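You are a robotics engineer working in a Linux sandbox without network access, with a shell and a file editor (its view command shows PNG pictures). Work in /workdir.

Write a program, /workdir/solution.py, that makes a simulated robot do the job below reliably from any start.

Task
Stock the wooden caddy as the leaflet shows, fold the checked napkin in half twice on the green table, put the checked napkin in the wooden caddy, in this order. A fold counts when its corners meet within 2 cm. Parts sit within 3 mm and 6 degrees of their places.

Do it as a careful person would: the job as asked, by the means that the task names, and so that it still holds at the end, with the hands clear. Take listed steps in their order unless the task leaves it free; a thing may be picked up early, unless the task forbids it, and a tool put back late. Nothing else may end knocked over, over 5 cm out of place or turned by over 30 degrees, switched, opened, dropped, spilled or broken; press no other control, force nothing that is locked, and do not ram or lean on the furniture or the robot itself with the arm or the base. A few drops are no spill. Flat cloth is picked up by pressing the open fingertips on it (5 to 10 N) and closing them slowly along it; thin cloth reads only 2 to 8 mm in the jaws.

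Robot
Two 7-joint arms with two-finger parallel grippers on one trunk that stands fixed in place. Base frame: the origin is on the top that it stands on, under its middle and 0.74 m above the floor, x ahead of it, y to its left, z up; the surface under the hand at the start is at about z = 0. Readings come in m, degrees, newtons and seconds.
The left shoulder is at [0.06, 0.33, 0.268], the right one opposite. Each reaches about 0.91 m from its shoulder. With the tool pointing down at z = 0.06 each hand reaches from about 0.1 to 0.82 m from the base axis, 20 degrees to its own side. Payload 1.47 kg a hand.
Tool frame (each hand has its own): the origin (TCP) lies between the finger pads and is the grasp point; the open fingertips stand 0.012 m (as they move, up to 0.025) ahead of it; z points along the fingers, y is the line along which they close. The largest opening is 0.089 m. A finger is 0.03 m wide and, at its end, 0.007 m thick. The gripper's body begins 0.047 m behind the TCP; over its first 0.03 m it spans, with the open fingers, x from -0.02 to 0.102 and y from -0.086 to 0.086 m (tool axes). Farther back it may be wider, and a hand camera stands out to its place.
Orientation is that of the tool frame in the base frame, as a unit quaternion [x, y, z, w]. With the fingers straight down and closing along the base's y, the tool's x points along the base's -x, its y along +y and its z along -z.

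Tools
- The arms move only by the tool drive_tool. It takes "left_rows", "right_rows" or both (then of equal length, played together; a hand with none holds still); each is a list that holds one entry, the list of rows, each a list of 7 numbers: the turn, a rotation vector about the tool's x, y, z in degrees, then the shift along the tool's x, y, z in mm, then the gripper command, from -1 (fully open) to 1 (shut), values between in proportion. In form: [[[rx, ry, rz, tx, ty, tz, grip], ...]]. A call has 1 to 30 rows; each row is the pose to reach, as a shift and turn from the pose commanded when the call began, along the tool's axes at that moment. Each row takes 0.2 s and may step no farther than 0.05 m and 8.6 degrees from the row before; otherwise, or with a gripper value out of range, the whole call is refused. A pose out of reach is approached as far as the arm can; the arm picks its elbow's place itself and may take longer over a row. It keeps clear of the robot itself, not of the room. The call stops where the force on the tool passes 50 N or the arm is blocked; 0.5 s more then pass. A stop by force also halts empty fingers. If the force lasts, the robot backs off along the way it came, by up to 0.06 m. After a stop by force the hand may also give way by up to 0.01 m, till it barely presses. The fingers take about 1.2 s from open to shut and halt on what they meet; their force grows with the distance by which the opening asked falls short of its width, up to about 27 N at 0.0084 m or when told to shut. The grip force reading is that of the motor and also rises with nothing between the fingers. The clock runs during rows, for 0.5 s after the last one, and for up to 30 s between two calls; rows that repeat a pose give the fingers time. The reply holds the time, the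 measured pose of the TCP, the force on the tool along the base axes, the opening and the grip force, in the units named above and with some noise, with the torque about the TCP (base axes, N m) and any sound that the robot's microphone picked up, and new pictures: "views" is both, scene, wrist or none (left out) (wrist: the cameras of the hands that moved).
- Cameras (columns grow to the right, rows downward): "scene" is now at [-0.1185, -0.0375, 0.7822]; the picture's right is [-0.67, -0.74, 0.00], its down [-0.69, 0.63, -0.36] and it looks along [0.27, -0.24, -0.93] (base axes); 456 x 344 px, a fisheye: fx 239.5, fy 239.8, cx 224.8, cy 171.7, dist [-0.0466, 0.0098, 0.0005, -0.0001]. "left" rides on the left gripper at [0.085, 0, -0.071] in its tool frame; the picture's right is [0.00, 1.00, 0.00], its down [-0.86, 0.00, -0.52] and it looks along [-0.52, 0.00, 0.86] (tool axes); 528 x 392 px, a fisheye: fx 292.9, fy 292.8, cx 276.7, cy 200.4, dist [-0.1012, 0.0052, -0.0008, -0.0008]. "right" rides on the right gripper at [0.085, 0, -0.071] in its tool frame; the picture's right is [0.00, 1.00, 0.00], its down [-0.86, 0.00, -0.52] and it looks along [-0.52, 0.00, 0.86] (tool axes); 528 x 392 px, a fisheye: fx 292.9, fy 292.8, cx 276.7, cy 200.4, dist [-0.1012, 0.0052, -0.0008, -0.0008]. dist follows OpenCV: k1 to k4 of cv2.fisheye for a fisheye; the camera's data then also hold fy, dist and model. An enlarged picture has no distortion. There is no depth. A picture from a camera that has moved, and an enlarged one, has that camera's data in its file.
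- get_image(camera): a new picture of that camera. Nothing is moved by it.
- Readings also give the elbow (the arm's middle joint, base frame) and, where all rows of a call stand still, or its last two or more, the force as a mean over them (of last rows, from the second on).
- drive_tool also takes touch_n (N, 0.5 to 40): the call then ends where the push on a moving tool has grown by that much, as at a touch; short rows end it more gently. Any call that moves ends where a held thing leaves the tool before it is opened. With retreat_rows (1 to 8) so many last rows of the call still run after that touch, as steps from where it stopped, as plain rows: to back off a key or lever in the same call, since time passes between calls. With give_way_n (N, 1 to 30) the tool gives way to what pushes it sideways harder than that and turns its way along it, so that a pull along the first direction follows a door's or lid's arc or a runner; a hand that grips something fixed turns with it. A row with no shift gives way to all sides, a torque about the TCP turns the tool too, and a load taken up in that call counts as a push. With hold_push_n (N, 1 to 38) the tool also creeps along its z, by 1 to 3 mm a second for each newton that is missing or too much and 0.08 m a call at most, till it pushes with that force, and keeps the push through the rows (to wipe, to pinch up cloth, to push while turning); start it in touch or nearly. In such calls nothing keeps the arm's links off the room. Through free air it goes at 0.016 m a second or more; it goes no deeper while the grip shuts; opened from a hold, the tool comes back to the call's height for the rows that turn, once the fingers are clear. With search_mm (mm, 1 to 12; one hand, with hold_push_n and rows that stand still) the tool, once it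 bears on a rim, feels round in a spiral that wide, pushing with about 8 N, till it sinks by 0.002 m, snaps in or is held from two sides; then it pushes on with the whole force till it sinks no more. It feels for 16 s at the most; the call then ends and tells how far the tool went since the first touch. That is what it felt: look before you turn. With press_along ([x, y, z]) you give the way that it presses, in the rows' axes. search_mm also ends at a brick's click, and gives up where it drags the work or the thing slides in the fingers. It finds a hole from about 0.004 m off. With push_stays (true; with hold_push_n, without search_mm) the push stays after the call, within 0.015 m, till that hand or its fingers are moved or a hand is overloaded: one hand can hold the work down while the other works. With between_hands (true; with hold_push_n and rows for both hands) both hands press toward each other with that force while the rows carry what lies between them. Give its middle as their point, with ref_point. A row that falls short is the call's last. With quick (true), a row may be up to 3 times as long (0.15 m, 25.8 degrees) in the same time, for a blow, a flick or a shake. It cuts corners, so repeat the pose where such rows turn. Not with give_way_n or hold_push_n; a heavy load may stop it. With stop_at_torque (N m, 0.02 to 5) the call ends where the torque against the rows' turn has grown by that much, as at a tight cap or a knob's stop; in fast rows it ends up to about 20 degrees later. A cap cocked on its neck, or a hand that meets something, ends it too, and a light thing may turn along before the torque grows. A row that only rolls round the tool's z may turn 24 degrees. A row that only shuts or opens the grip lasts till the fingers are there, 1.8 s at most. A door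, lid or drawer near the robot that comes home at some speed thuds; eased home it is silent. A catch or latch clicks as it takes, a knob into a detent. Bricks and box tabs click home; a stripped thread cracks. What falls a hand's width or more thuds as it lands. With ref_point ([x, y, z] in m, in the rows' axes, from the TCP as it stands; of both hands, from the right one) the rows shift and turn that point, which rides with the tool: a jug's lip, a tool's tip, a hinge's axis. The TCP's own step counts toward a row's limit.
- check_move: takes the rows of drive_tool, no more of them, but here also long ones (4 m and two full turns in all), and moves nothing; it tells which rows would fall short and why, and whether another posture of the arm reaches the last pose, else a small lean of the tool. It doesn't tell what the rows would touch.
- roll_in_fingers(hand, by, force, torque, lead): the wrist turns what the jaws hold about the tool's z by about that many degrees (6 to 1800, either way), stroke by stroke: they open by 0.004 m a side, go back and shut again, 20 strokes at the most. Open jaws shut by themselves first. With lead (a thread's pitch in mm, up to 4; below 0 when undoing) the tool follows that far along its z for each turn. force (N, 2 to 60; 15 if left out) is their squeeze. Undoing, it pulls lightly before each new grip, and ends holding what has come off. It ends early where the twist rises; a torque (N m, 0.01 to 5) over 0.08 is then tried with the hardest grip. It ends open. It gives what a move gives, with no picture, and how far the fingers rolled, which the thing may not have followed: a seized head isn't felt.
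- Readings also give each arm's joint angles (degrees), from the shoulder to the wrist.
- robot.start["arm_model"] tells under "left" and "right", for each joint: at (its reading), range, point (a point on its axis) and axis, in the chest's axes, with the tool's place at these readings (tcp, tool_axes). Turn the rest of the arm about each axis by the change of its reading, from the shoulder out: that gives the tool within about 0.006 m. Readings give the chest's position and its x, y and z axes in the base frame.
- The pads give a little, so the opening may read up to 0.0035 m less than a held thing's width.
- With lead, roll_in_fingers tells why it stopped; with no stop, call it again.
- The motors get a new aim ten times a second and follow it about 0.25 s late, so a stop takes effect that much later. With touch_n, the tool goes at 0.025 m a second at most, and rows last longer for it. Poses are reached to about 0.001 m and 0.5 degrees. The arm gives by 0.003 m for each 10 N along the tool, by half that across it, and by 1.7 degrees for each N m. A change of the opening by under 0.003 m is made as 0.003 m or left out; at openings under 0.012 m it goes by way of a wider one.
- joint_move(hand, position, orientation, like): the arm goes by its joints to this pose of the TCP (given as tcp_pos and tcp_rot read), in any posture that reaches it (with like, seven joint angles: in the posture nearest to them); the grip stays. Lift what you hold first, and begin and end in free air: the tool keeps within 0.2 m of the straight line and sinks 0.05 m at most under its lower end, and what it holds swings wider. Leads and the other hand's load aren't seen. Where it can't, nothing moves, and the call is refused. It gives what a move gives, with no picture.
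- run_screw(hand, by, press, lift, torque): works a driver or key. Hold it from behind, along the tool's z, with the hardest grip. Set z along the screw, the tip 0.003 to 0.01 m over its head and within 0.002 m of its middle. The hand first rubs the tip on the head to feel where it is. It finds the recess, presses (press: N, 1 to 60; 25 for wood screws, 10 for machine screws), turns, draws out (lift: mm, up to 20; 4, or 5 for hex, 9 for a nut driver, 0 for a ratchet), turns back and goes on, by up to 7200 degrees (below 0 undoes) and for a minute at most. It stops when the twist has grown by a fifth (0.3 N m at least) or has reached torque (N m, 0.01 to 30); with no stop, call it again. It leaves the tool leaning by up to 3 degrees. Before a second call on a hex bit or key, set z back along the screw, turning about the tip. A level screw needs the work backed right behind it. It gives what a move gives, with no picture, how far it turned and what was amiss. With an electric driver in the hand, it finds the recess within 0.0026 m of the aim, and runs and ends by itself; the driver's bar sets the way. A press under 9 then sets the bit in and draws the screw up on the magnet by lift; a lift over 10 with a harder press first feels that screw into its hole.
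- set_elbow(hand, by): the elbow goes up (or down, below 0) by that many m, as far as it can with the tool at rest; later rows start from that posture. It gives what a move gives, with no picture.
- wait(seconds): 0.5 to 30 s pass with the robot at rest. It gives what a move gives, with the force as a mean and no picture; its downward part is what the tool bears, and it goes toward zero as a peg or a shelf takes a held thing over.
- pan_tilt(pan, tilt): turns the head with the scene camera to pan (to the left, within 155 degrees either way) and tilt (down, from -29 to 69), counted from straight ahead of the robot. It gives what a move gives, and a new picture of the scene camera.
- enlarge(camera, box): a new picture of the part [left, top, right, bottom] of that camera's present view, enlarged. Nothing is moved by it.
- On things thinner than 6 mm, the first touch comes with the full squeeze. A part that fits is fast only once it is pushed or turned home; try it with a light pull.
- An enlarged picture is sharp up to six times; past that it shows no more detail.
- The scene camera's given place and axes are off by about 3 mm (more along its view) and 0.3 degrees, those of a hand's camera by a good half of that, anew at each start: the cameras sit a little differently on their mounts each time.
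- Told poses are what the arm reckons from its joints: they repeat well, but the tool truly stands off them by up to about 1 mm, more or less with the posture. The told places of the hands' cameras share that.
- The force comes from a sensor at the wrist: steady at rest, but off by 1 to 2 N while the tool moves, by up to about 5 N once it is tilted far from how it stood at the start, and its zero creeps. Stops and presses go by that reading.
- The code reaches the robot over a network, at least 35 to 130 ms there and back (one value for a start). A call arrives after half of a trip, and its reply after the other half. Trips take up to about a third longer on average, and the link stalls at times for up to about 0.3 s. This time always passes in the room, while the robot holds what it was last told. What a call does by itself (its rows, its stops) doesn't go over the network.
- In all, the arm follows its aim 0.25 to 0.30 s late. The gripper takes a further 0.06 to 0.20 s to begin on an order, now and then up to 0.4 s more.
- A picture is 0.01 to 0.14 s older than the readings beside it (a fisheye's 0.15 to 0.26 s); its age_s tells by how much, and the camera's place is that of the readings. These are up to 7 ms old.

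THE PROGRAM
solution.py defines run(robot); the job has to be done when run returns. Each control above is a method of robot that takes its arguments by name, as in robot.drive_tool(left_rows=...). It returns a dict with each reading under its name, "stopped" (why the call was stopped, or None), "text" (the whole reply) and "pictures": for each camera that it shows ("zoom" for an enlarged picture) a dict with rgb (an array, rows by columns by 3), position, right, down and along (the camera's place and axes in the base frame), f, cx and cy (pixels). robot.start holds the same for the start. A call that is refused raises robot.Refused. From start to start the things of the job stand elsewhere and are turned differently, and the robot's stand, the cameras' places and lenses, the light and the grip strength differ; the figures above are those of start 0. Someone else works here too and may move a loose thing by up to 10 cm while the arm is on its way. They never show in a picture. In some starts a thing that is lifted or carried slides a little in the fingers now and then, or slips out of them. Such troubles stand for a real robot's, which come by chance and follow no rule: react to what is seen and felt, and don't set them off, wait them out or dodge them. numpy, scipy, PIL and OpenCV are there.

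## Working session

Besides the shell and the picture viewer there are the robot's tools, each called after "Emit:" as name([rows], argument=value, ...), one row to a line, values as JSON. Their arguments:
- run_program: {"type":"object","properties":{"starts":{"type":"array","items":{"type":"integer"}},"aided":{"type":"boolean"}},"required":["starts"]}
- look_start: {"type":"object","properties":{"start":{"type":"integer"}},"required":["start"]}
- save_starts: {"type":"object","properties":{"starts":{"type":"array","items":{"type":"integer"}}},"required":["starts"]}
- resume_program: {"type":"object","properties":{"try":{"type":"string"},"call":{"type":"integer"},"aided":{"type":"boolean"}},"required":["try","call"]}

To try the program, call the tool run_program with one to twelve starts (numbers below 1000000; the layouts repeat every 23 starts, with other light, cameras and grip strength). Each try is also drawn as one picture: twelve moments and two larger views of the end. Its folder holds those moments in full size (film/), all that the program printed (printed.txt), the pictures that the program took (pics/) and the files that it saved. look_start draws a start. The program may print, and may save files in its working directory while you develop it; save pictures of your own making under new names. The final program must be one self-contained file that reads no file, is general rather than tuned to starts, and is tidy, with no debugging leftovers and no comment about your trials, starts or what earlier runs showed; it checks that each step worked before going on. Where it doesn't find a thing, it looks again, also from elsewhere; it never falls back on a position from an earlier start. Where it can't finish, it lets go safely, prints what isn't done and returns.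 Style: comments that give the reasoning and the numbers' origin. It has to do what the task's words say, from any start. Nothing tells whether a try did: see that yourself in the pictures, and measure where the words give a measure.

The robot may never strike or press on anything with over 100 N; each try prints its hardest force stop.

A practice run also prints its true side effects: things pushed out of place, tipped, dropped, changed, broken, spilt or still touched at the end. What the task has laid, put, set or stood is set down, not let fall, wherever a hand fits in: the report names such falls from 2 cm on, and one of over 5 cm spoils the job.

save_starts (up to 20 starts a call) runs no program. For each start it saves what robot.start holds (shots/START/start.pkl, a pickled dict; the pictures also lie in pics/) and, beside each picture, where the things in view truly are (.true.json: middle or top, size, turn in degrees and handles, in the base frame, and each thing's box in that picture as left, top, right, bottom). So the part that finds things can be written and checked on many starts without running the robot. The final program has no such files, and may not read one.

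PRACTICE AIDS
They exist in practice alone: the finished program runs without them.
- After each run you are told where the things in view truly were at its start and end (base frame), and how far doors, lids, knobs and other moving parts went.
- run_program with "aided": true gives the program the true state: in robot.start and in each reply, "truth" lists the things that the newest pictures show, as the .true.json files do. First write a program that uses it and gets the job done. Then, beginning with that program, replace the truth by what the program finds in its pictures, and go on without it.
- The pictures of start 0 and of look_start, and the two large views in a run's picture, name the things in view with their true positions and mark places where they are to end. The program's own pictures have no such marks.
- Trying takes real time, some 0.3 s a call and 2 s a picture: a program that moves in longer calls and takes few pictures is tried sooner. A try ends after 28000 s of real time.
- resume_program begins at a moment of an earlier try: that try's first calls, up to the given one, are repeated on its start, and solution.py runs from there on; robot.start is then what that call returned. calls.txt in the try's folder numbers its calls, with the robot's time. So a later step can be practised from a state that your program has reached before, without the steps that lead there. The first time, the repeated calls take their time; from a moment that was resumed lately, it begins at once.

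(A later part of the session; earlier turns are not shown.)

Emit:
run_program(starts=[227,228,229,230,231,232,233,234,235,236,237,238])

```text
start 227: the program ran to its end; ended at 443 s after 270 calls; force stops 0; side effects: none; picture: runs/146_start227/film.png
truly, at the start (base frame, m): white shaker middle [0.717, -0.297, 0.048], turned 135.0 degrees; black shaker middle [0.674, -0.419, 0.048], turned 135.0 degrees; red sauce bottle middle [0.552, -0.462, 0.055], turned 135.0 degrees; green sauce bottle middle [0.729, -0.364, 0.055], turned 135.0 degrees; orange sauce bottle middle [0.607, -0.407, 0.055], turned 135.0 degrees; ranch bottle middle [0.662, -0.352, 0.055], turned 135.0 degrees; lime juice bottle middle [0.619, -0.474, 0.055], turned 135.0 degrees; checked napkin middle [0.194, 0.027, 0.014], its own corners [[0.247, 0.031, 0.001], [0.231, -0.055, 0.004], [0.12, -0.092, 0.001], [0.168, 0.155, 0.001]], 35% lying open; green table top [0.214, -0.26, 0.0], turned 135.0 degrees; wooden caddy top [0.508, -0.227, 0.006], turned 135.0 degrees; table caddy leaflet middle [0.298, -0.626, 0.133], turned 128.0 degrees; wooden caddy middle [0.486, -0.249, 0.015], turned 135.0 degrees
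truly, at the end (base frame, m): white shaker middle [0.477, -0.425, 0.048], turned 133.0 degrees; black shaker middle [0.448, -0.396, 0.048], turned 135.0 degrees; red sauce bottle middle [0.42, -0.368, 0.055], turned 134.0 degrees; green sauce bottle middle [0.392, -0.339, 0.055], turned 134.0 degrees; orange sauce bottle middle [0.364, -0.312, 0.055], turned 135.0 degrees; ranch bottle middle [0.335, -0.283, 0.055], turned 134.0 degrees; lime juice bottle middle [0.306, -0.255, 0.055], turned 134.0 degrees; checked napkin middle [0.494, -0.223, 0.011], its own corners [[0.386, -0.215, 0.008], [0.386, -0.211, 0.007], [0.381, -0.217, 0.007], [0.386, -0.215, 0.009]], 24% lying open; green table top [0.214, -0.26, 0.0], turned 135.0 degrees; wooden caddy top [0.505, -0.227, 0.006], turned 135.0 degrees; wooden caddy middle [0.483, -0.248, 0.015], turned 135.0 degrees; bottle board middle [0.654, -0.399, 0.004], turned 135.0 degrees
Done: the caddy is stocked, and the napkin lies in it, folded twice.

start 228: the program ran to its end; ended at 397 s after 261 calls; force stops 0; side effects: none; picture: runs/146_start228/film.png
truly, at the start (base frame, m): white shaker middle [0.717, -0.297, 0.048], turned 135.0 degrees; black shaker middle [0.674, -0.419, 0.048], turned 135.0 degrees; red sauce bottle middle [0.552, -0.462, 0.055], turned 135.0 degrees; green sauce bottle middle [0.729, -0.364, 0.055], turned 135.0 degrees; orange sauce bottle middle [0.607, -0.407, 0.055], turned 135.0 degrees; ranch bottle middle [0.662, -0.352, 0.055], turned 135.0 degrees; lime juice bottle middle [0.619, -0.474, 0.055], turned 135.0 degrees; checked napkin middle [0.194, 0.027, 0.014], its own corners [[0.247, 0.031, 0.001], [0.231, -0.055, 0.004], [0.12, -0.092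, 0.001], [0.168, 0.155, 0.001]], 35% lying open; green table top [0.214, -0.26, 0.0], turned 135.0 degrees; wooden caddy top [0.508, -0.227, 0.006], turned 135.0 degrees; table caddy leaflet middle [0.334, -0.637, 0.133], turned 153.0 degrees; wooden caddy middle [0.486, -0.249, 0.015], turned 135.0 degrees; bottle board middle [0.654, -0.399, 0.004], turned 135.0 degrees
truly, at the end (base frame, m): white shaker middle [0.48, -0.426, 0.048], turned 135.0 degrees; black shaker middle [0.451, -0.397, 0.048], turned 135.0 degrees; red sauce bottle middle [0.422, -0.369, 0.055], turned 135.0 degrees; green sauce bottle middle [0.394, -0.341, 0.055], turned 136.0 degrees; orange sauce bottle middle [0.366, -0.312, 0.055], turned 134.0 degrees; ranch bottle middle [0.338, -0.283, 0.055], turned 134.0 degrees; lime juice bottle middle [0.31, -0.256, 0.055], turned 135.0 degrees; checked napkin middle [0.495, -0.227, 0.01], its own corners [[0.387, -0.22, 0.008], [0.386, -0.215, 0.007], [0.381, -0.22, 0.007], [0.385, -0.219, 0.009]], 24% lying open; green table top [0.214, -0.26, 0.0], turned 135.0 degrees; wooden caddy top [0.508, -0.227, 0.006], turned 135.0 degrees; wooden caddy middle [0.486, -0.249, 0.015], turned 135.0 degrees; bottle board middle [0.654, -0.399, 0.004], turned 135.0 degrees; soup bowl middle [0.368, 0.679, 0.194], turned -135.0 degrees; table caddy leaflet middle [0.334, -0.637, 0.133], turned 153.0 degrees
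Done: the caddy is stocked, and the napkin lies in it, folded twice.

start 229: the program ran to its end; ended at 424 s after 280 calls; force stops 0; side effects: none; picture: runs/146_start229/film.png
truly, at the start (base frame, m): white shaker middle [0.717, -0.297, 0.048], turned 135.0 degrees; black shaker middle [0.674, -0.419, 0.048], turned 135.0 degrees; red sauce bottle middle [0.552, -0.462, 0.055], turned 135.0 degrees; green sauce bottle middle [0.729, -0.364, 0.055], turned 135.0 degrees; orange sauce bottle middle [0.607, -0.407, 0.055], turned 135.0 degrees; ranch bottle middle [0.662, -0.352, 0.055], turned 135.0 degrees; lime juice bottle middle [0.619, -0.474, 0.055], turned 135.0 degrees; checked napkin middle [0.194, 0.027, 0.014], its own corners [[0.247, 0.031, 0.001], [0.231, -0.056, 0.004], [0.12, -0.092, 0.001], [0.168, 0.155, 0.001]], 35% lying open; green table top [0.214, -0.26, 0.0], turned 135.0 degrees; wooden caddy top [0.508, -0.227, 0.006], turned 135.0 degrees; table caddy leaflet middle [0.241, -0.581, 0.133], turned 146.0 degrees; wooden caddy middle [0.486, -0.249, 0.015], turned 135.0 degrees
truly, at the end (base frame, m): white shaker middle [0.479, -0.425, 0.048], turned 133.0 degrees; black shaker middle [0.45, -0.397, 0.048], turned 135.0 degrees; red sauce bottle middle [0.422, -0.369, 0.055], turned 135.0 degrees; green sauce bottle middle [0.394, -0.34, 0.055], turned 129.0 degrees; orange sauce bottle middle [0.367, -0.313, 0.055], turned 135.0 degrees; ranch bottle middle [0.338, -0.285, 0.055], turned 129.0 degrees; lime juice bottle middle [0.309, -0.256, 0.055], turned 135.0 degrees; checked napkin middle [0.499, -0.223, 0.011], its own corners [[0.392, -0.21, 0.009], [0.39, -0.21, 0.008], [0.385, -0.217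, 0.007], [0.398, -0.205, 0.01]], 23% lying open; green table top [0.214, -0.26, 0.0], turned 135.0 degrees; wooden caddy top [0.508, -0.227, 0.006], turned 135.0 degrees; wooden caddy middle [0.486, -0.249, 0.015], turned 135.0 degrees; bottle board middle [0.654, -0.4, 0.004], turned 135.0 degrees; soup bowl middle [0.368, 0.679, 0.194], turned -135.0 degrees; table caddy leaflet middle [0.241, -0.581, 0.133], turned 146.0 degrees
Done: the caddy is stocked, and the napkin lies in it, folded twice.

start 230: the program ran to its end; ended at 466 s after 269 calls; force stops 0; side effects: none; picture: runs/146_start230/film.png
truly, at the start (base frame, m): white shaker middle [0.717, -0.297, 0.048], turned 135.0 degrees; black shaker middle [0.674, -0.419, 0.048], turned 135.0 degrees; red sauce bottle middle [0.552, -0.462, 0.055], turned 135.0 degrees; green sauce bottle middle [0.729, -0.364, 0.055], turned 135.0 degrees; orange sauce bottle middle [0.607, -0.407, 0.055], turned 135.0 degrees; ranch bottle middle [0.662, -0.352, 0.055], turned 135.0 degrees; lime juice bottle middle [0.619, -0.474, 0.055], turned 135.0 degrees; checked napkin middle [0.194, 0.027, 0.014], its own corners [[0.247, 0.031, 0.001], [0.231, -0.055, 0.004], [0.12, -0.092, 0.001], [0.168, 0.155, 0.001]], 35% lying open; green table top [0.214, -0.26, 0.0], turned 135.0 degrees; wooden caddy top [0.508, -0.227, 0.006], turned 135.0 degrees; table caddy leaflet middle [0.249, -0.608, 0.133], turned 127.0 degrees; wooden caddy middle [0.486, -0.249, 0.015], turned 135.0 degrees; bottle board middle [0.654, -0.399, 0.004], turned 135.0 degrees
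truly, at the end (base frame, m): white shaker middle [0.476, -0.425, 0.048], turned 131.0 degrees; black shaker middle [0.447, -0.397, 0.048], turned 133.0 degrees; red sauce bottle middle [0.42, -0.369, 0.055], turned 136.0 degrees; green sauce bottle middle [0.392, -0.34, 0.055], turned 131.0 degrees; orange sauce bottle middle [0.363, -0.312, 0.055], turned 136.0 degrees; ranch bottle middle [0.336, -0.283, 0.055], turned 135.0 degrees; lime juice bottle middle [0.307, -0.255, 0.055], turned 131.0 degrees; checked napkin middle [0.5, -0.221, 0.012], its own corners [[0.393, -0.194, 0.008], [0.397, -0.19, 0.008], [0.387, -0.204, 0.007], [0.396, -0.194, 0.01]], 23% lying open; green table top [0.214, -0.26, 0.0], turned 135.0 degrees; wooden caddy top [0.506, -0.227, 0.006], turned 134.0 degrees; wooden caddy middle [0.484, -0.249, 0.015], turned 134.0 degrees; bottle board middle [0.654, -0.399, 0.004], turned 135.0 degrees; soup bowl middle [0.368, 0.679, 0.194], turned -135.0 degrees
Done: the caddy is stocked, and the napkin lies in it, folded twice.

start 231: the program ran to its end; ended at 445 s after 261 calls; force stops 0; side effects: none; picture: runs/146_start231/film.png
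truly, at the start (base frame, m): white shaker middle [0.717, -0.297, 0.048], turned 135.0 degrees; black shaker middle [0.674, -0.419, 0.048], turned 135.0 degrees; red sauce bottle middle [0.552, -0.462, 0.055], turned 135.0 degrees; green sauce bottle middle [0.729, -0.364, 0.055], turned 135.0 degrees; orange sauce bottle middle [0.607, -0.407, 0.055], turned 135.0 degrees; ranch bottle middle [0.662, -0.352, 0.055], turned 135.0 degrees; lime juice bottle middle [0.619, -0.474, 0.055], turned 135.0 degrees; checked napkin middle [0.194, 0.027, 0.014], its own corners [[0.247, 0.031, 0.001], [0.231, -0.055, 0.004], [0.12, -0.092, 0.001], [0.168, 0.155, 0.001]], 35% lying open; green table top [0.214, -0.26, 0.0], turned 135.0 degrees; wooden caddy top [0.508, -0.227, 0.006], turned 135.0 degrees; table caddy leaflet middle [0.346, -0.633, 0.133], turned 123.0 degrees; wooden caddy middle [0.486, -0.249, 0.015], turned 135.0 degrees
truly, at the end (base frame, m): white shaker middle [0.476, -0.424, 0.048], turned 135.0 degrees; black shaker middle [0.449, -0.396, 0.048], turned 135.0 degrees; red sauce bottle middle [0.42, -0.367, 0.055], turned 135.0 degrees; green sauce bottle middle [0.391, -0.339, 0.055], turned 131.0 degrees; orange sauce bottle middle [0.364, -0.311, 0.055], turned 136.0 degrees; ranch bottle middle [0.335, -0.282, 0.055], turned 135.0 degrees; lime juice bottle middle [0.306, -0.255, 0.055], turned 135.0 degrees; checked napkin middle [0.495, -0.224, 0.011], its own corners [[0.385, -0.222, 0.008], [0.387, -0.215, 0.008], [0.381, -0.221, 0.007], [0.385, -0.221, 0.009]], 24% lying open; green table top [0.214, -0.26, 0.0], turned 135.0 degrees; wooden caddy top [0.506, -0.227, 0.006], turned 135.0 degrees; wooden caddy middle [0.484, -0.248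, 0.015], turned 135.0 degrees; bottle board middle [0.654, -0.399, 0.004], turned 135.0 degrees; soup bowl middle [0.368, 0.679, 0.194], turned -135.0 degrees; table caddy leaflet middle [0.346, -0.633, 0.133], turned 123.0 degrees
Done: the caddy is stocked, and the napkin lies in it, folded twice.

start 232: the program ran to its end; ended at 394 s after 250 calls; force stops 0; side effects: none; picture: runs/146_start232/film.png
truly, at the start (base frame, m): white shaker middle [0.717, -0.297, 0.048], turned 135.0 degrees; black shaker middle [0.674, -0.419, 0.048], turned 135.0 degrees; red sauce bottle middle [0.552, -0.462, 0.055], turned 135.0 degrees; green sauce bottle middle [0.729, -0.364, 0.055], turned 135.0 degrees; orange sauce bottle middle [0.607, -0.407, 0.055], turned 135.0 degrees; ranch bottle middle [0.662, -0.352, 0.055], turned 135.0 degrees; lime juice bottle middle [0.619, -0.474, 0.055], turned 135.0 degrees; checked napkin middle [0.194, 0.027, 0.014], its own corners [[0.247, 0.031, 0.001], [0.231, -0.055, 0.004], [0.12, -0.092, 0.001], [0.168, 0.155, 0.001]], 35% lying open; green table top [0.214, -0.26, 0.0], turned 135.0 degrees; wooden caddy top [0.508, -0.227, 0.006], turned 135.0 degrees; table caddy leaflet middle [0.264, -0.628, 0.133], turned 122.0 degrees; wooden caddy middle [0.486, -0.249, 0.015], turned 135.0 degrees
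truly, at the end (base frame, m): white shaker middle [0.479, -0.426, 0.048], turned 136.0 degrees; black shaker middle [0.45, -0.398, 0.048], turned 131.0 degrees; red sauce bottle middle [0.423, -0.368, 0.055], turned 135.0 degrees; green sauce bottle middle [0.395, -0.341, 0.055], turned 135.0 degrees; orange sauce bottle middle [0.366, -0.312, 0.055], turned 135.0 degrees; ranch bottle middle [0.338, -0.285, 0.055], turned 135.0 degrees; lime juice bottle middle [0.31, -0.256, 0.055], turned 135.0 degrees; checked napkin middle [0.501, -0.234, 0.014], its own corners [[0.396, -0.225, 0.008], [0.396, -0.222, 0.008], [0.389, -0.219, 0.007], [0.396, -0.225, 0.009]], 22% lying open; green table top [0.214, -0.26, 0.0], turned 135.0 degrees; wooden caddy top [0.508, -0.227, 0.006], turned 135.0 degrees; wooden caddy middle [0.486, -0.249, 0.015], turned 135.0 degrees; bottle board middle [0.654, -0.399, 0.004], turned 135.0 degrees; soup bowl middle [0.368, 0.679, 0.194], turned -135.0 degrees
Done: the caddy is stocked, and the napkin lies in it, folded twice.

start 233: the program ran to its end; ended at 419 s after 261 calls; force stops 0; side effects: none; picture: runs/146_start233/film.png
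truly, at the start (base frame, m): white shaker middle [0.717, -0.297, 0.048], turned 135.0 degrees; black shaker middle [0.674, -0.419, 0.048], turned 135.0 degrees; red sauce bottle middle [0.552, -0.462, 0.055], turned 135.0 degrees; green sauce bottle middle [0.729, -0.364, 0.055], turned 135.0 degrees; orange sauce bottle middle [0.607, -0.407, 0.055], turned 135.0 degrees; ranch bottle middle [0.662, -0.352, 0.055], turned 135.0 degrees; lime juice bottle middle [0.619, -0.474, 0.055], turned 135.0 degrees; checked napkin middle [0.194, 0.027, 0.014], its own corners [[0.247, 0.031, 0.001], [0.231, -0.055, 0.004], [0.12, -0.092, 0.001], [0.168, 0.155, 0.001]], 35% lying open; green table top [0.214, -0.26, 0.0], turned 135.0 degrees; wooden caddy top [0.508, -0.227, 0.006], turned 135.0 degrees; table caddy leaflet middle [0.335, -0.607, 0.133], turned 139.0 degrees; wooden caddy middle [0.486, -0.249, 0.015], turned 135.0 degrees; bottle board middle [0.654, -0.399, 0.004], turned 135.0 degrees
truly, at the end (base frame, m): white shaker middle [0.479, -0.426, 0.048], turned 135.0 degrees; black shaker middle [0.45, -0.398, 0.048], turned 135.0 degrees; red sauce bottle middle [0.423, -0.369, 0.055], turned 135.0 degrees; green sauce bottle middle [0.395, -0.341, 0.055], turned 135.0 degrees; orange sauce bottle middle [0.366, -0.312, 0.055], turned 135.0 degrees; ranch bottle middle [0.338, -0.283, 0.055], turned 135.0 degrees; lime juice bottle middle [0.31, -0.257, 0.055], turned 136.0 degrees; checked napkin middle [0.502, -0.225, 0.013], its own corners [[0.395, -0.216, 0.008], [0.398, -0.212, 0.008], [0.387, -0.203, 0.007], [0.397, -0.214, 0.009]], 23% lying open; green table top [0.214, -0.26, 0.0], turned 135.0 degrees; wooden caddy top [0.508, -0.227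, 0.006], turned 135.0 degrees; wooden caddy middle [0.486, -0.249, 0.015], turned 135.0 degrees; bottle board middle [0.654, -0.399, 0.004], turned 135.0 degrees; table caddy leaflet middle [0.335, -0.607, 0.133], turned 139.0 degrees; soup bowl middle [0.368, 0.679, 0.194], turned -135.0 degrees
Done: the caddy is stocked, and the napkin lies in it, folded twice.

start 234: the program ran to its end; ended at 414 s after 260 calls; force stops 0; side effects: none; picture: runs/146_start234/film.png
truly, at the start (base frame, m): white shaker middle [0.717, -0.297, 0.048], turned 135.0 degrees; black shaker middle [0.674, -0.419, 0.048], turned 135.0 degrees; red sauce bottle middle [0.552, -0.462, 0.055], turned 135.0 degrees; green sauce bottle middle [0.729, -0.364, 0.055], turned 135.0 degrees; orange sauce bottle middle [0.607, -0.407, 0.055], turned 135.0 degrees; ranch bottle middle [0.662, -0.352, 0.055], turned 135.0 degrees; lime juice bottle middle [0.619, -0.474, 0.055], turned 135.0 degrees; checked napkin middle [0.194, 0.027, 0.014], its own corners [[0.247, 0.031, 0.001], [0.231, -0.055, 0.004], [0.12, -0.092, 0.001], [0.168, 0.155, 0.001]], 35% lying open; green table top [0.214, -0.26, 0.0], turned 135.0 degrees; wooden caddy top [0.508, -0.227, 0.006], turned 135.0 degrees; table caddy leaflet middle [0.186, -0.633, 0.133], turned 132.0 degrees; wooden caddy middle [0.486, -0.249, 0.015], turned 135.0 degrees; bottle board middle [0.654, -0.399, 0.004], turned 135.0 degrees
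truly, at the end (base frame, m): white shaker middle [0.472, -0.429, 0.048], turned 135.0 degrees; black shaker middle [0.443, -0.4, 0.048], turned 136.0 degrees; red sauce bottle middle [0.415, -0.371, 0.055], turned 135.0 degrees; green sauce bottle middle [0.388, -0.343, 0.055], turned 134.0 degrees; orange sauce bottle middle [0.36, -0.313, 0.055], turned 135.0 degrees; ranch bottle middle [0.332, -0.285, 0.055], turned 135.0 degrees; lime juice bottle middle [0.305, -0.256, 0.055], turned 135.0 degrees; checked napkin middle [0.493, -0.229, 0.01], its own corners [[0.383, -0.223, 0.008], [0.384, -0.215, 0.007], [0.38, -0.221, 0.007], [0.384, -0.223, 0.009]], 25% lying open; green table top [0.214, -0.26, 0.0], turned 135.0 degrees; wooden caddy top [0.503, -0.231, 0.006], turned 134.0 degrees; wooden caddy middle [0.481, -0.252, 0.015], turned 134.0 degrees; bottle board middle [0.654, -0.399, 0.004], turned 135.0 degrees; soup bowl middle [0.368, 0.679, 0.194], turned -135.0 degrees
Done: the caddy is stocked, and the napkin lies in it, folded twice.

start 235: the program ran to its end; ended at 407 s after 257 calls; force stops 0; side effects: none; picture: runs/146_start235/film.png
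truly, at the start (base frame, m): white shaker middle [0.717, -0.297, 0.048], turned 135.0 degrees; black shaker middle [0.674, -0.419, 0.048], turned 135.0 degrees; red sauce bottle middle [0.552, -0.462, 0.055], turned 135.0 degrees; green sauce bottle middle [0.729, -0.364, 0.055], turned 135.0 degrees; orange sauce bottle middle [0.607, -0.407, 0.055], turned 135.0 degrees; ranch bottle middle [0.662, -0.352, 0.055], turned 135.0 degrees; lime juice bottle middle [0.619, -0.474, 0.055], turned 135.0 degrees; checked napkin middle [0.194, 0.027, 0.014], its own corners [[0.247, 0.031, 0.001], [0.231, -0.055, 0.004], [0.12, -0.092, 0.001], [0.168, 0.155, 0.001]], 35% lying open; green table top [0.214, -0.26, 0.0], turned 135.0 degrees; wooden caddy top [0.508, -0.227, 0.006], turned 135.0 degrees; table caddy leaflet middle [0.249, -0.62, 0.133], turned 119.0 degrees; wooden caddy middle [0.486, -0.249, 0.015], turned 135.0 degrees
truly, at the end (base frame, m): white shaker middle [0.479, -0.425, 0.048], turned 135.0 degrees; black shaker middle [0.451, -0.397, 0.048], turned 135.0 degrees; red sauce bottle middle [0.422, -0.369, 0.055], turned 136.0 degrees; green sauce bottle middle [0.395, -0.341, 0.055], turned 135.0 degrees; orange sauce bottle middle [0.366, -0.312, 0.055], turned 135.0 degrees; ranch bottle middle [0.338, -0.284, 0.055], turned 135.0 degrees; lime juice bottle middle [0.31, -0.255, 0.055], turned 135.0 degrees; checked napkin middle [0.497, -0.225, 0.011], its own corners [[0.388, -0.222, 0.008], [0.389, -0.215, 0.007], [0.385, -0.221, 0.007], [0.387, -0.224, 0.008]], 24% lying open; green table top [0.214, -0.26, 0.0], turned 135.0 degrees; wooden caddy top [0.508, -0.227, 0.006], turned 135.0 degrees; wooden caddy middle [0.486, -0.249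, 0.015], turned 135.0 degrees; bottle board middle [0.654, -0.399, 0.004], turned 135.0 degrees; soup bowl middle [0.368, 0.679, 0.194], turned -135.0 degrees
Done: the caddy is stocked, and the napkin lies in it, folded twice.

start 236: the program ran to its end; ended at 420 s after 263 calls; force stops 0; side effects: none; picture: runs/146_start236/film.png
truly, at the start (base frame, m): white shaker middle [0.717, -0.297, 0.048], turned 135.0 degrees; black shaker middle [0.674, -0.419, 0.048], turned 135.0 degrees; red sauce bottle middle [0.552, -0.462, 0.055], turned 135.0 degrees; green sauce bottle middle [0.729, -0.364, 0.055], turned 135.0 degrees; orange sauce bottle middle [0.607, -0.407, 0.055], turned 135.0 degrees; ranch bottle middle [0.662, -0.352, 0.055], turned 135.0 degrees; lime juice bottle middle [0.619, -0.474, 0.055], turned 135.0 degrees; checked napkin middle [0.194, 0.027, 0.014], its own corners [[0.247, 0.031, 0.001], [0.231, -0.055, 0.004], [0.12, -0.092, 0.001], [0.168, 0.155, 0.001]], 35% lying open; green table top [0.214, -0.26, 0.0], turned 135.0 degrees; wooden caddy top [0.508, -0.227, 0.006], turned 135.0 degrees; wooden caddy middle [0.486, -0.249, 0.015], turned 135.0 degrees; table caddy leaflet middle [0.313, -0.635, 0.133], turned 128.0 degrees
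truly, at the end (base frame, m): white shaker middle [0.479, -0.425, 0.048], turned 135.0 degrees; black shaker middle [0.449, -0.397, 0.048], turned 134.0 degrees; red sauce bottle middle [0.421, -0.368, 0.055], turned 135.0 degrees; green sauce bottle middle [0.394, -0.34, 0.055], turned 135.0 degrees; orange sauce bottle middle [0.364, -0.312, 0.055], turned 134.0 degrees; ranch bottle middle [0.336, -0.283, 0.055], turned 135.0 degrees; lime juice bottle middle [0.309, -0.254, 0.055], turned 135.0 degrees; checked napkin middle [0.505, -0.231, 0.015], its own corners [[0.401, -0.214, 0.008], [0.404, -0.211, 0.008], [0.393, -0.217, 0.007], [0.401, -0.214, 0.009]], 22% lying open; green table top [0.214, -0.26, 0.0], turned 135.0 degrees; wooden caddy top [0.507, -0.227, 0.006], turned 135.0 degrees; wooden caddy middle [0.485, -0.249, 0.015], turned 135.0 degrees; bottle board middle [0.654, -0.399, 0.004], turned 135.0 degrees; soup bowl middle [0.368, 0.679, 0.194], turned -135.0 degrees
Done: the caddy is stocked, and the napkin lies in it, folded twice.

start 237: the program ran to its end; ended at 398 s after 252 calls; force stops 0; side effects: none; picture: runs/146_start237/film.png
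truly, at the start (base frame, m): white shaker middle [0.717, -0.297, 0.048], turned 135.0 degrees; black shaker middle [0.674, -0.419, 0.048], turned 135.0 degrees; red sauce bottle middle [0.552, -0.462, 0.055], turned 135.0 degrees; green sauce bottle middle [0.729, -0.364, 0.055], turned 135.0 degrees; orange sauce bottle middle [0.607, -0.407, 0.055], turned 135.0 degrees; ranch bottle middle [0.662, -0.352, 0.055], turned 135.0 degrees; lime juice bottle middle [0.619, -0.474, 0.055], turned 135.0 degrees; checked napkin middle [0.194, 0.027, 0.014], its own corners [[0.247, 0.031, 0.001], [0.231, -0.055, 0.004], [0.12, -0.092, 0.001], [0.168, 0.155, 0.001]], 35% lying open; green table top [0.214, -0.26, 0.0], turned 135.0 degrees; wooden caddy top [0.508, -0.227, 0.006], turned 135.0 degrees; table caddy leaflet middle [0.298, -0.668, 0.133], turned 149.0 degrees; wooden caddy middle [0.486, -0.249, 0.015], turned 135.0 degrees; bottle board middle [0.654, -0.399, 0.004], turned 135.0 degrees
truly, at the end (base frame, m): white shaker middle [0.479, -0.425, 0.048], turned 135.0 degrees; black shaker middle [0.45, -0.397, 0.048], turned 135.0 degrees; red sauce bottle middle [0.422, -0.369, 0.055], turned 135.0 degrees; green sauce bottle middle [0.394, -0.341, 0.055], turned 134.0 degrees; orange sauce bottle middle [0.366, -0.312, 0.055], turned 134.0 degrees; ranch bottle middle [0.339, -0.284, 0.055], turned 135.0 degrees; lime juice bottle middle [0.309, -0.256, 0.055], turned 131.0 degrees; checked napkin middle [0.496, -0.225, 0.01], its own corners [[0.384, -0.224, 0.013], [0.387, -0.217, 0.008], [0.383, -0.22, 0.007], [0.385, -0.225, 0.014]], 25% lying open; green table top [0.214, -0.26, 0.0], turned 135.0 degrees; wooden caddy top [0.508, -0.227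, 0.006], turned 135.0 degrees; wooden caddy middle [0.486, -0.249, 0.015], turned 135.0 degrees; bottle board middle [0.654, -0.399, 0.004], turned 135.0 degrees
Done: the caddy is stocked, and the napkin lies in it, folded twice.

start 238: the program ran to its end; ended at 465 s after 270 calls; force stops 0; side effects: none; picture: runs/146_start238/film.png
truly, at the start (base frame, m): white shaker middle [0.717, -0.297, 0.048], turned 135.0 degrees; black shaker middle [0.674, -0.419, 0.048], turned 135.0 degrees; red sauce bottle middle [0.552, -0.462, 0.055], turned 135.0 degrees; green sauce bottle middle [0.729, -0.364, 0.055], turned 135.0 degrees; orange sauce bottle middle [0.607, -0.407, 0.055], turned 135.0 degrees; ranch bottle middle [0.662, -0.352, 0.055], turned 135.0 degrees; lime juice bottle middle [0.619, -0.474, 0.055], turned 135.0 degrees; checked napkin middle [0.194, 0.027, 0.014], its own corners [[0.247, 0.031, 0.001], [0.231, -0.055, 0.004], [0.12, -0.092, 0.001], [0.168, 0.155, 0.001]], 35% lying open; green table top [0.214, -0.26, 0.0], turned 135.0 degrees; wooden caddy top [0.508, -0.227, 0.006], turned 135.0 degrees; table caddy leaflet middle [0.309, -0.598, 0.133], turned 115.0 degrees; wooden caddy middle [0.486, -0.249, 0.015], turned 135.0 degrees; bottle board middle [0.654, -0.399, 0.004], turned 135.0 degrees
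truly, at the end (base frame, m): white shaker middle [0.477, -0.425, 0.048], turned 136.0 degrees; black shaker middle [0.448, -0.397, 0.048], turned 136.0 degrees; red sauce bottle middle [0.42, -0.369, 0.055], turned 135.0 degrees; green sauce bottle middle [0.391, -0.34, 0.055], turned 136.0 degrees; orange sauce bottle middle [0.363, -0.312, 0.055], turned 135.0 degrees; ranch bottle middle [0.334, -0.284, 0.055], turned 136.0 degrees; lime juice bottle middle [0.307, -0.255, 0.055], turned 135.0 degrees; checked napkin middle [0.496, -0.226, 0.01], its own corners [[0.386, -0.221, 0.008], [0.388, -0.216, 0.008], [0.382, -0.222, 0.007], [0.386, -0.223, 0.009]], 25% lying open; green table top [0.214, -0.26, 0.0], turned 135.0 degrees; wooden caddy top [0.505, -0.227, 0.006], turned 135.0 degrees; wooden caddy middle [0.483, -0.249, 0.015], turned 135.0 degrees; bottle board middle [0.654, -0.399, 0.004], turned 135.0 degrees; table caddy leaflet middle [0.309, -0.598, 0.133], turned 115.0 degrees; soup bowl middle [0.368, 0.679, 0.194], turned -135.0 degrees
Done: the caddy is stocked, and the napkin lies in it, folded twice.
```

```bash
cd /workdir; python3 - <<'E'
import numpy as np, itertools
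C={227:[[0.386,-0.215,0.008],[0.386,-0.211,0.007],[0.381,-0.217,0.007],[0.386,-0.215,0.009]],
228:[[0.387,-0.22,0.008],[0.386,-0.215,0.007],[0.381,-0.22,0.007],[0.385,-0.219,0.009]],
229:[[0.392,-0.21,0.009],[0.39,-0.21,0.008],[0.385,-0.217,0.007],[0.398,-0.205,0.01]],
230:[[0.393,-0.194,0.008],[0.397,-0.19,0.008],[0.387,-0.204,0.007],[0.396,-0.194,0.01]],
231:[[0.385,-0.222,0.008],[0.387,-0.215,0.008],[0.381,-0.221,0.007],[0.385,-0.221,0.009]],
232:[[0.396,-0.225,0.008],[0.396,-0.222,0.008],[0.389,-0.219,0.007],[0.396,-0.225,0.009]],
233:[[0.395,-0.216,0.008],[0.398,-0.212,0.008],[0.387,-0.203,0.007],[0.397,-0.214,0.009]],
234:[[0.383,-0.223,0.008],[0.384,-0.215,0.007],[0.38,-0.221,0.007],[0.384,-0.223,0.009]],
235:[[0.388,-0.222,0.008],[0.389,-0.215,0.007],[0.385,-0.221,0.007],[0.387,-0.224,0.008]],
236:[[0.401,-0.214,0.008],[0.404,-0.211,0.008],[0.393,-0.217,0.007],[0.401,-0.214,0.009]],
237:[[0.384,-0.224,0.013],[0.387,-0.217,0.008],[0.383,-0.22,0.007],[0.385,-0.225,0.014]],
238:[[0.386,-0.221,0.008],[0.388,-0.216,0.008],[0.382,-0.222,0.007],[0.386,-0.223,0.009]]}
for k,c in C.items(): print(k, round(1000*max(np.linalg.norm(np.subtract(a,b)) for a,b in itertools.combinations(c,2)),1),end='; ')
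E
echo; for s in 227 228 229 230 231 232 233 234 235 236 237 238; do echo -n "$s: "; python3 - <<E
import re
L=[l.split() for l in open('runs/146_start$s/calls.txt') if l[0].isdigit()]
t=[float(l[1]) for l in L]; n=[l[3] for l in L]
print(''.join({'drive_tool':'d','get_image':'I','joint_move':'J','pan_tilt':'P','wait':'w','set_elbow':'e'}.get(x,'?') for x in n)[:150])
E
done; head -3 runs/146_start229/calls.txt
```

```text
227 7.8; 228 7.1; 229 17.9; 230 17.2; 231 8.5; 232 9.4; 233 15.3; 234 8.2; 235 9.3; 236 12.6; 237 10.2; 238 8.5; 
227: dJJPwIJdIJdIddIdIdIddddddIddddddIdIdIddddddIddddddIdIdIddddddIddddddIdIdIddddddIddddddIdIdIddddddIdddddddIdIdIddddddIdddddddIdIdIddddddIddddddIdJJPwId
228: dJJPwIJdIJdIddIdIdIddddddIddddddIdIdIddddddIddddddIdIdIddddddIddddddIdIdIddddddIddddddIdIdIddddddIddddddIdIdIddddddIddddddIdIdIddddddIddddddIdJJPwIdJJ
229: dJJPwIJdIJdIddIdIdIddddddIddddddIdIdIddddddIddddddIdIdIddddddIddddddIdIdIdddddddIdIddddddIddddddIdIdIddddddIddddddIdIdIdddddddIdIddddddIddddddIdIdIddd
230: dJJPwIJdIJdIddIdIdIddddddIddddddIdIdIddddddIddddddIdIdIddddddIdddddddIdIdIddddddIddddddIdIdIddddddIdddddddIdIdIddddddIddddddIdIdIddddddIdddddddIdJJPwI
231: dJJPwIJdIJdIddIdIdIddddddIddddddIdIdIddddddIddddddIdIdIddddddIddddddIdIdIddddddIddddddIdIdIddddddIdddddddIdIdIddddddIddddddIdIdIddddddIdddddddIdJJPwId
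232: dJJPwIJdIJdIddIdIdIddddddIddddddIdIdIddddddIddddddIdIdIddddddIddddddIdIdIddddddIddddddIdIdIddddddIddddddIdIdIddddddIddddddIdIdIddddddIddddddIdJJPwIdJJ
233: dJJPwIJdIJdIddIdIdIddddddIddddddIdIdIddddddIddddddIdIdIddddddIddddddIdIdIddddddIddddddIdIdIddddddIdddddddIdIdIddddddIdddddddIdIdIddddddIdddddddIdJJPwI
234: dJJPwIJdIJdIddIdIdIddddddIddddddIdIdIddddddIddddddIdIdIddddddIdddddddIdIdIddddddIddddddIdIdIddddddIddddddIdIdIddddddIddddddIdIdIddddddIddddddIdJJPwIdJ
235: dJJPwIJdIJdIddIdIdIddddddIddddddIdIdIddddddIddddddIdIdIddddddIddddddIdIdIddddddIdddddddIdIdIddddddIddddddIdIdIddddddIddddddIdIdIddddddIddddddIdJJPwIdJ
236: dJJPwIJdIJdIddIdIdIddddddIddddddIdIdIddddddIddddddIdIdIddddddIddddddIdIdIddddddIddddddIdIdIddddddIddddddIdIdIddddddIddddddIdIdIddddddIdddddddIdJJPwIdJ
237: dJJPwIJdIJdIddIdIdIddddddIddddddIdIdIddddddIddddddIdIdIddddddIddddddIdIdIddddddIddddddIdIdIddddddIddddddIdIdIddddddIddddddIdIdIddddddIddddddIdJJPwIdJJ
238: dJJPwIJdIJdIdIJdIJdIddIdIdIddddddIddddddIdIdIddddddIddddddIdIdIddddddIddddddIdIdIddddddIddddddIdIdIddddddIddddddIdIdIddddddIdddddddIdIdIddddddIddddddI
1 1.0 s drive_tool
2 4.5 s joint_move
3 8.1 s joint_move
```

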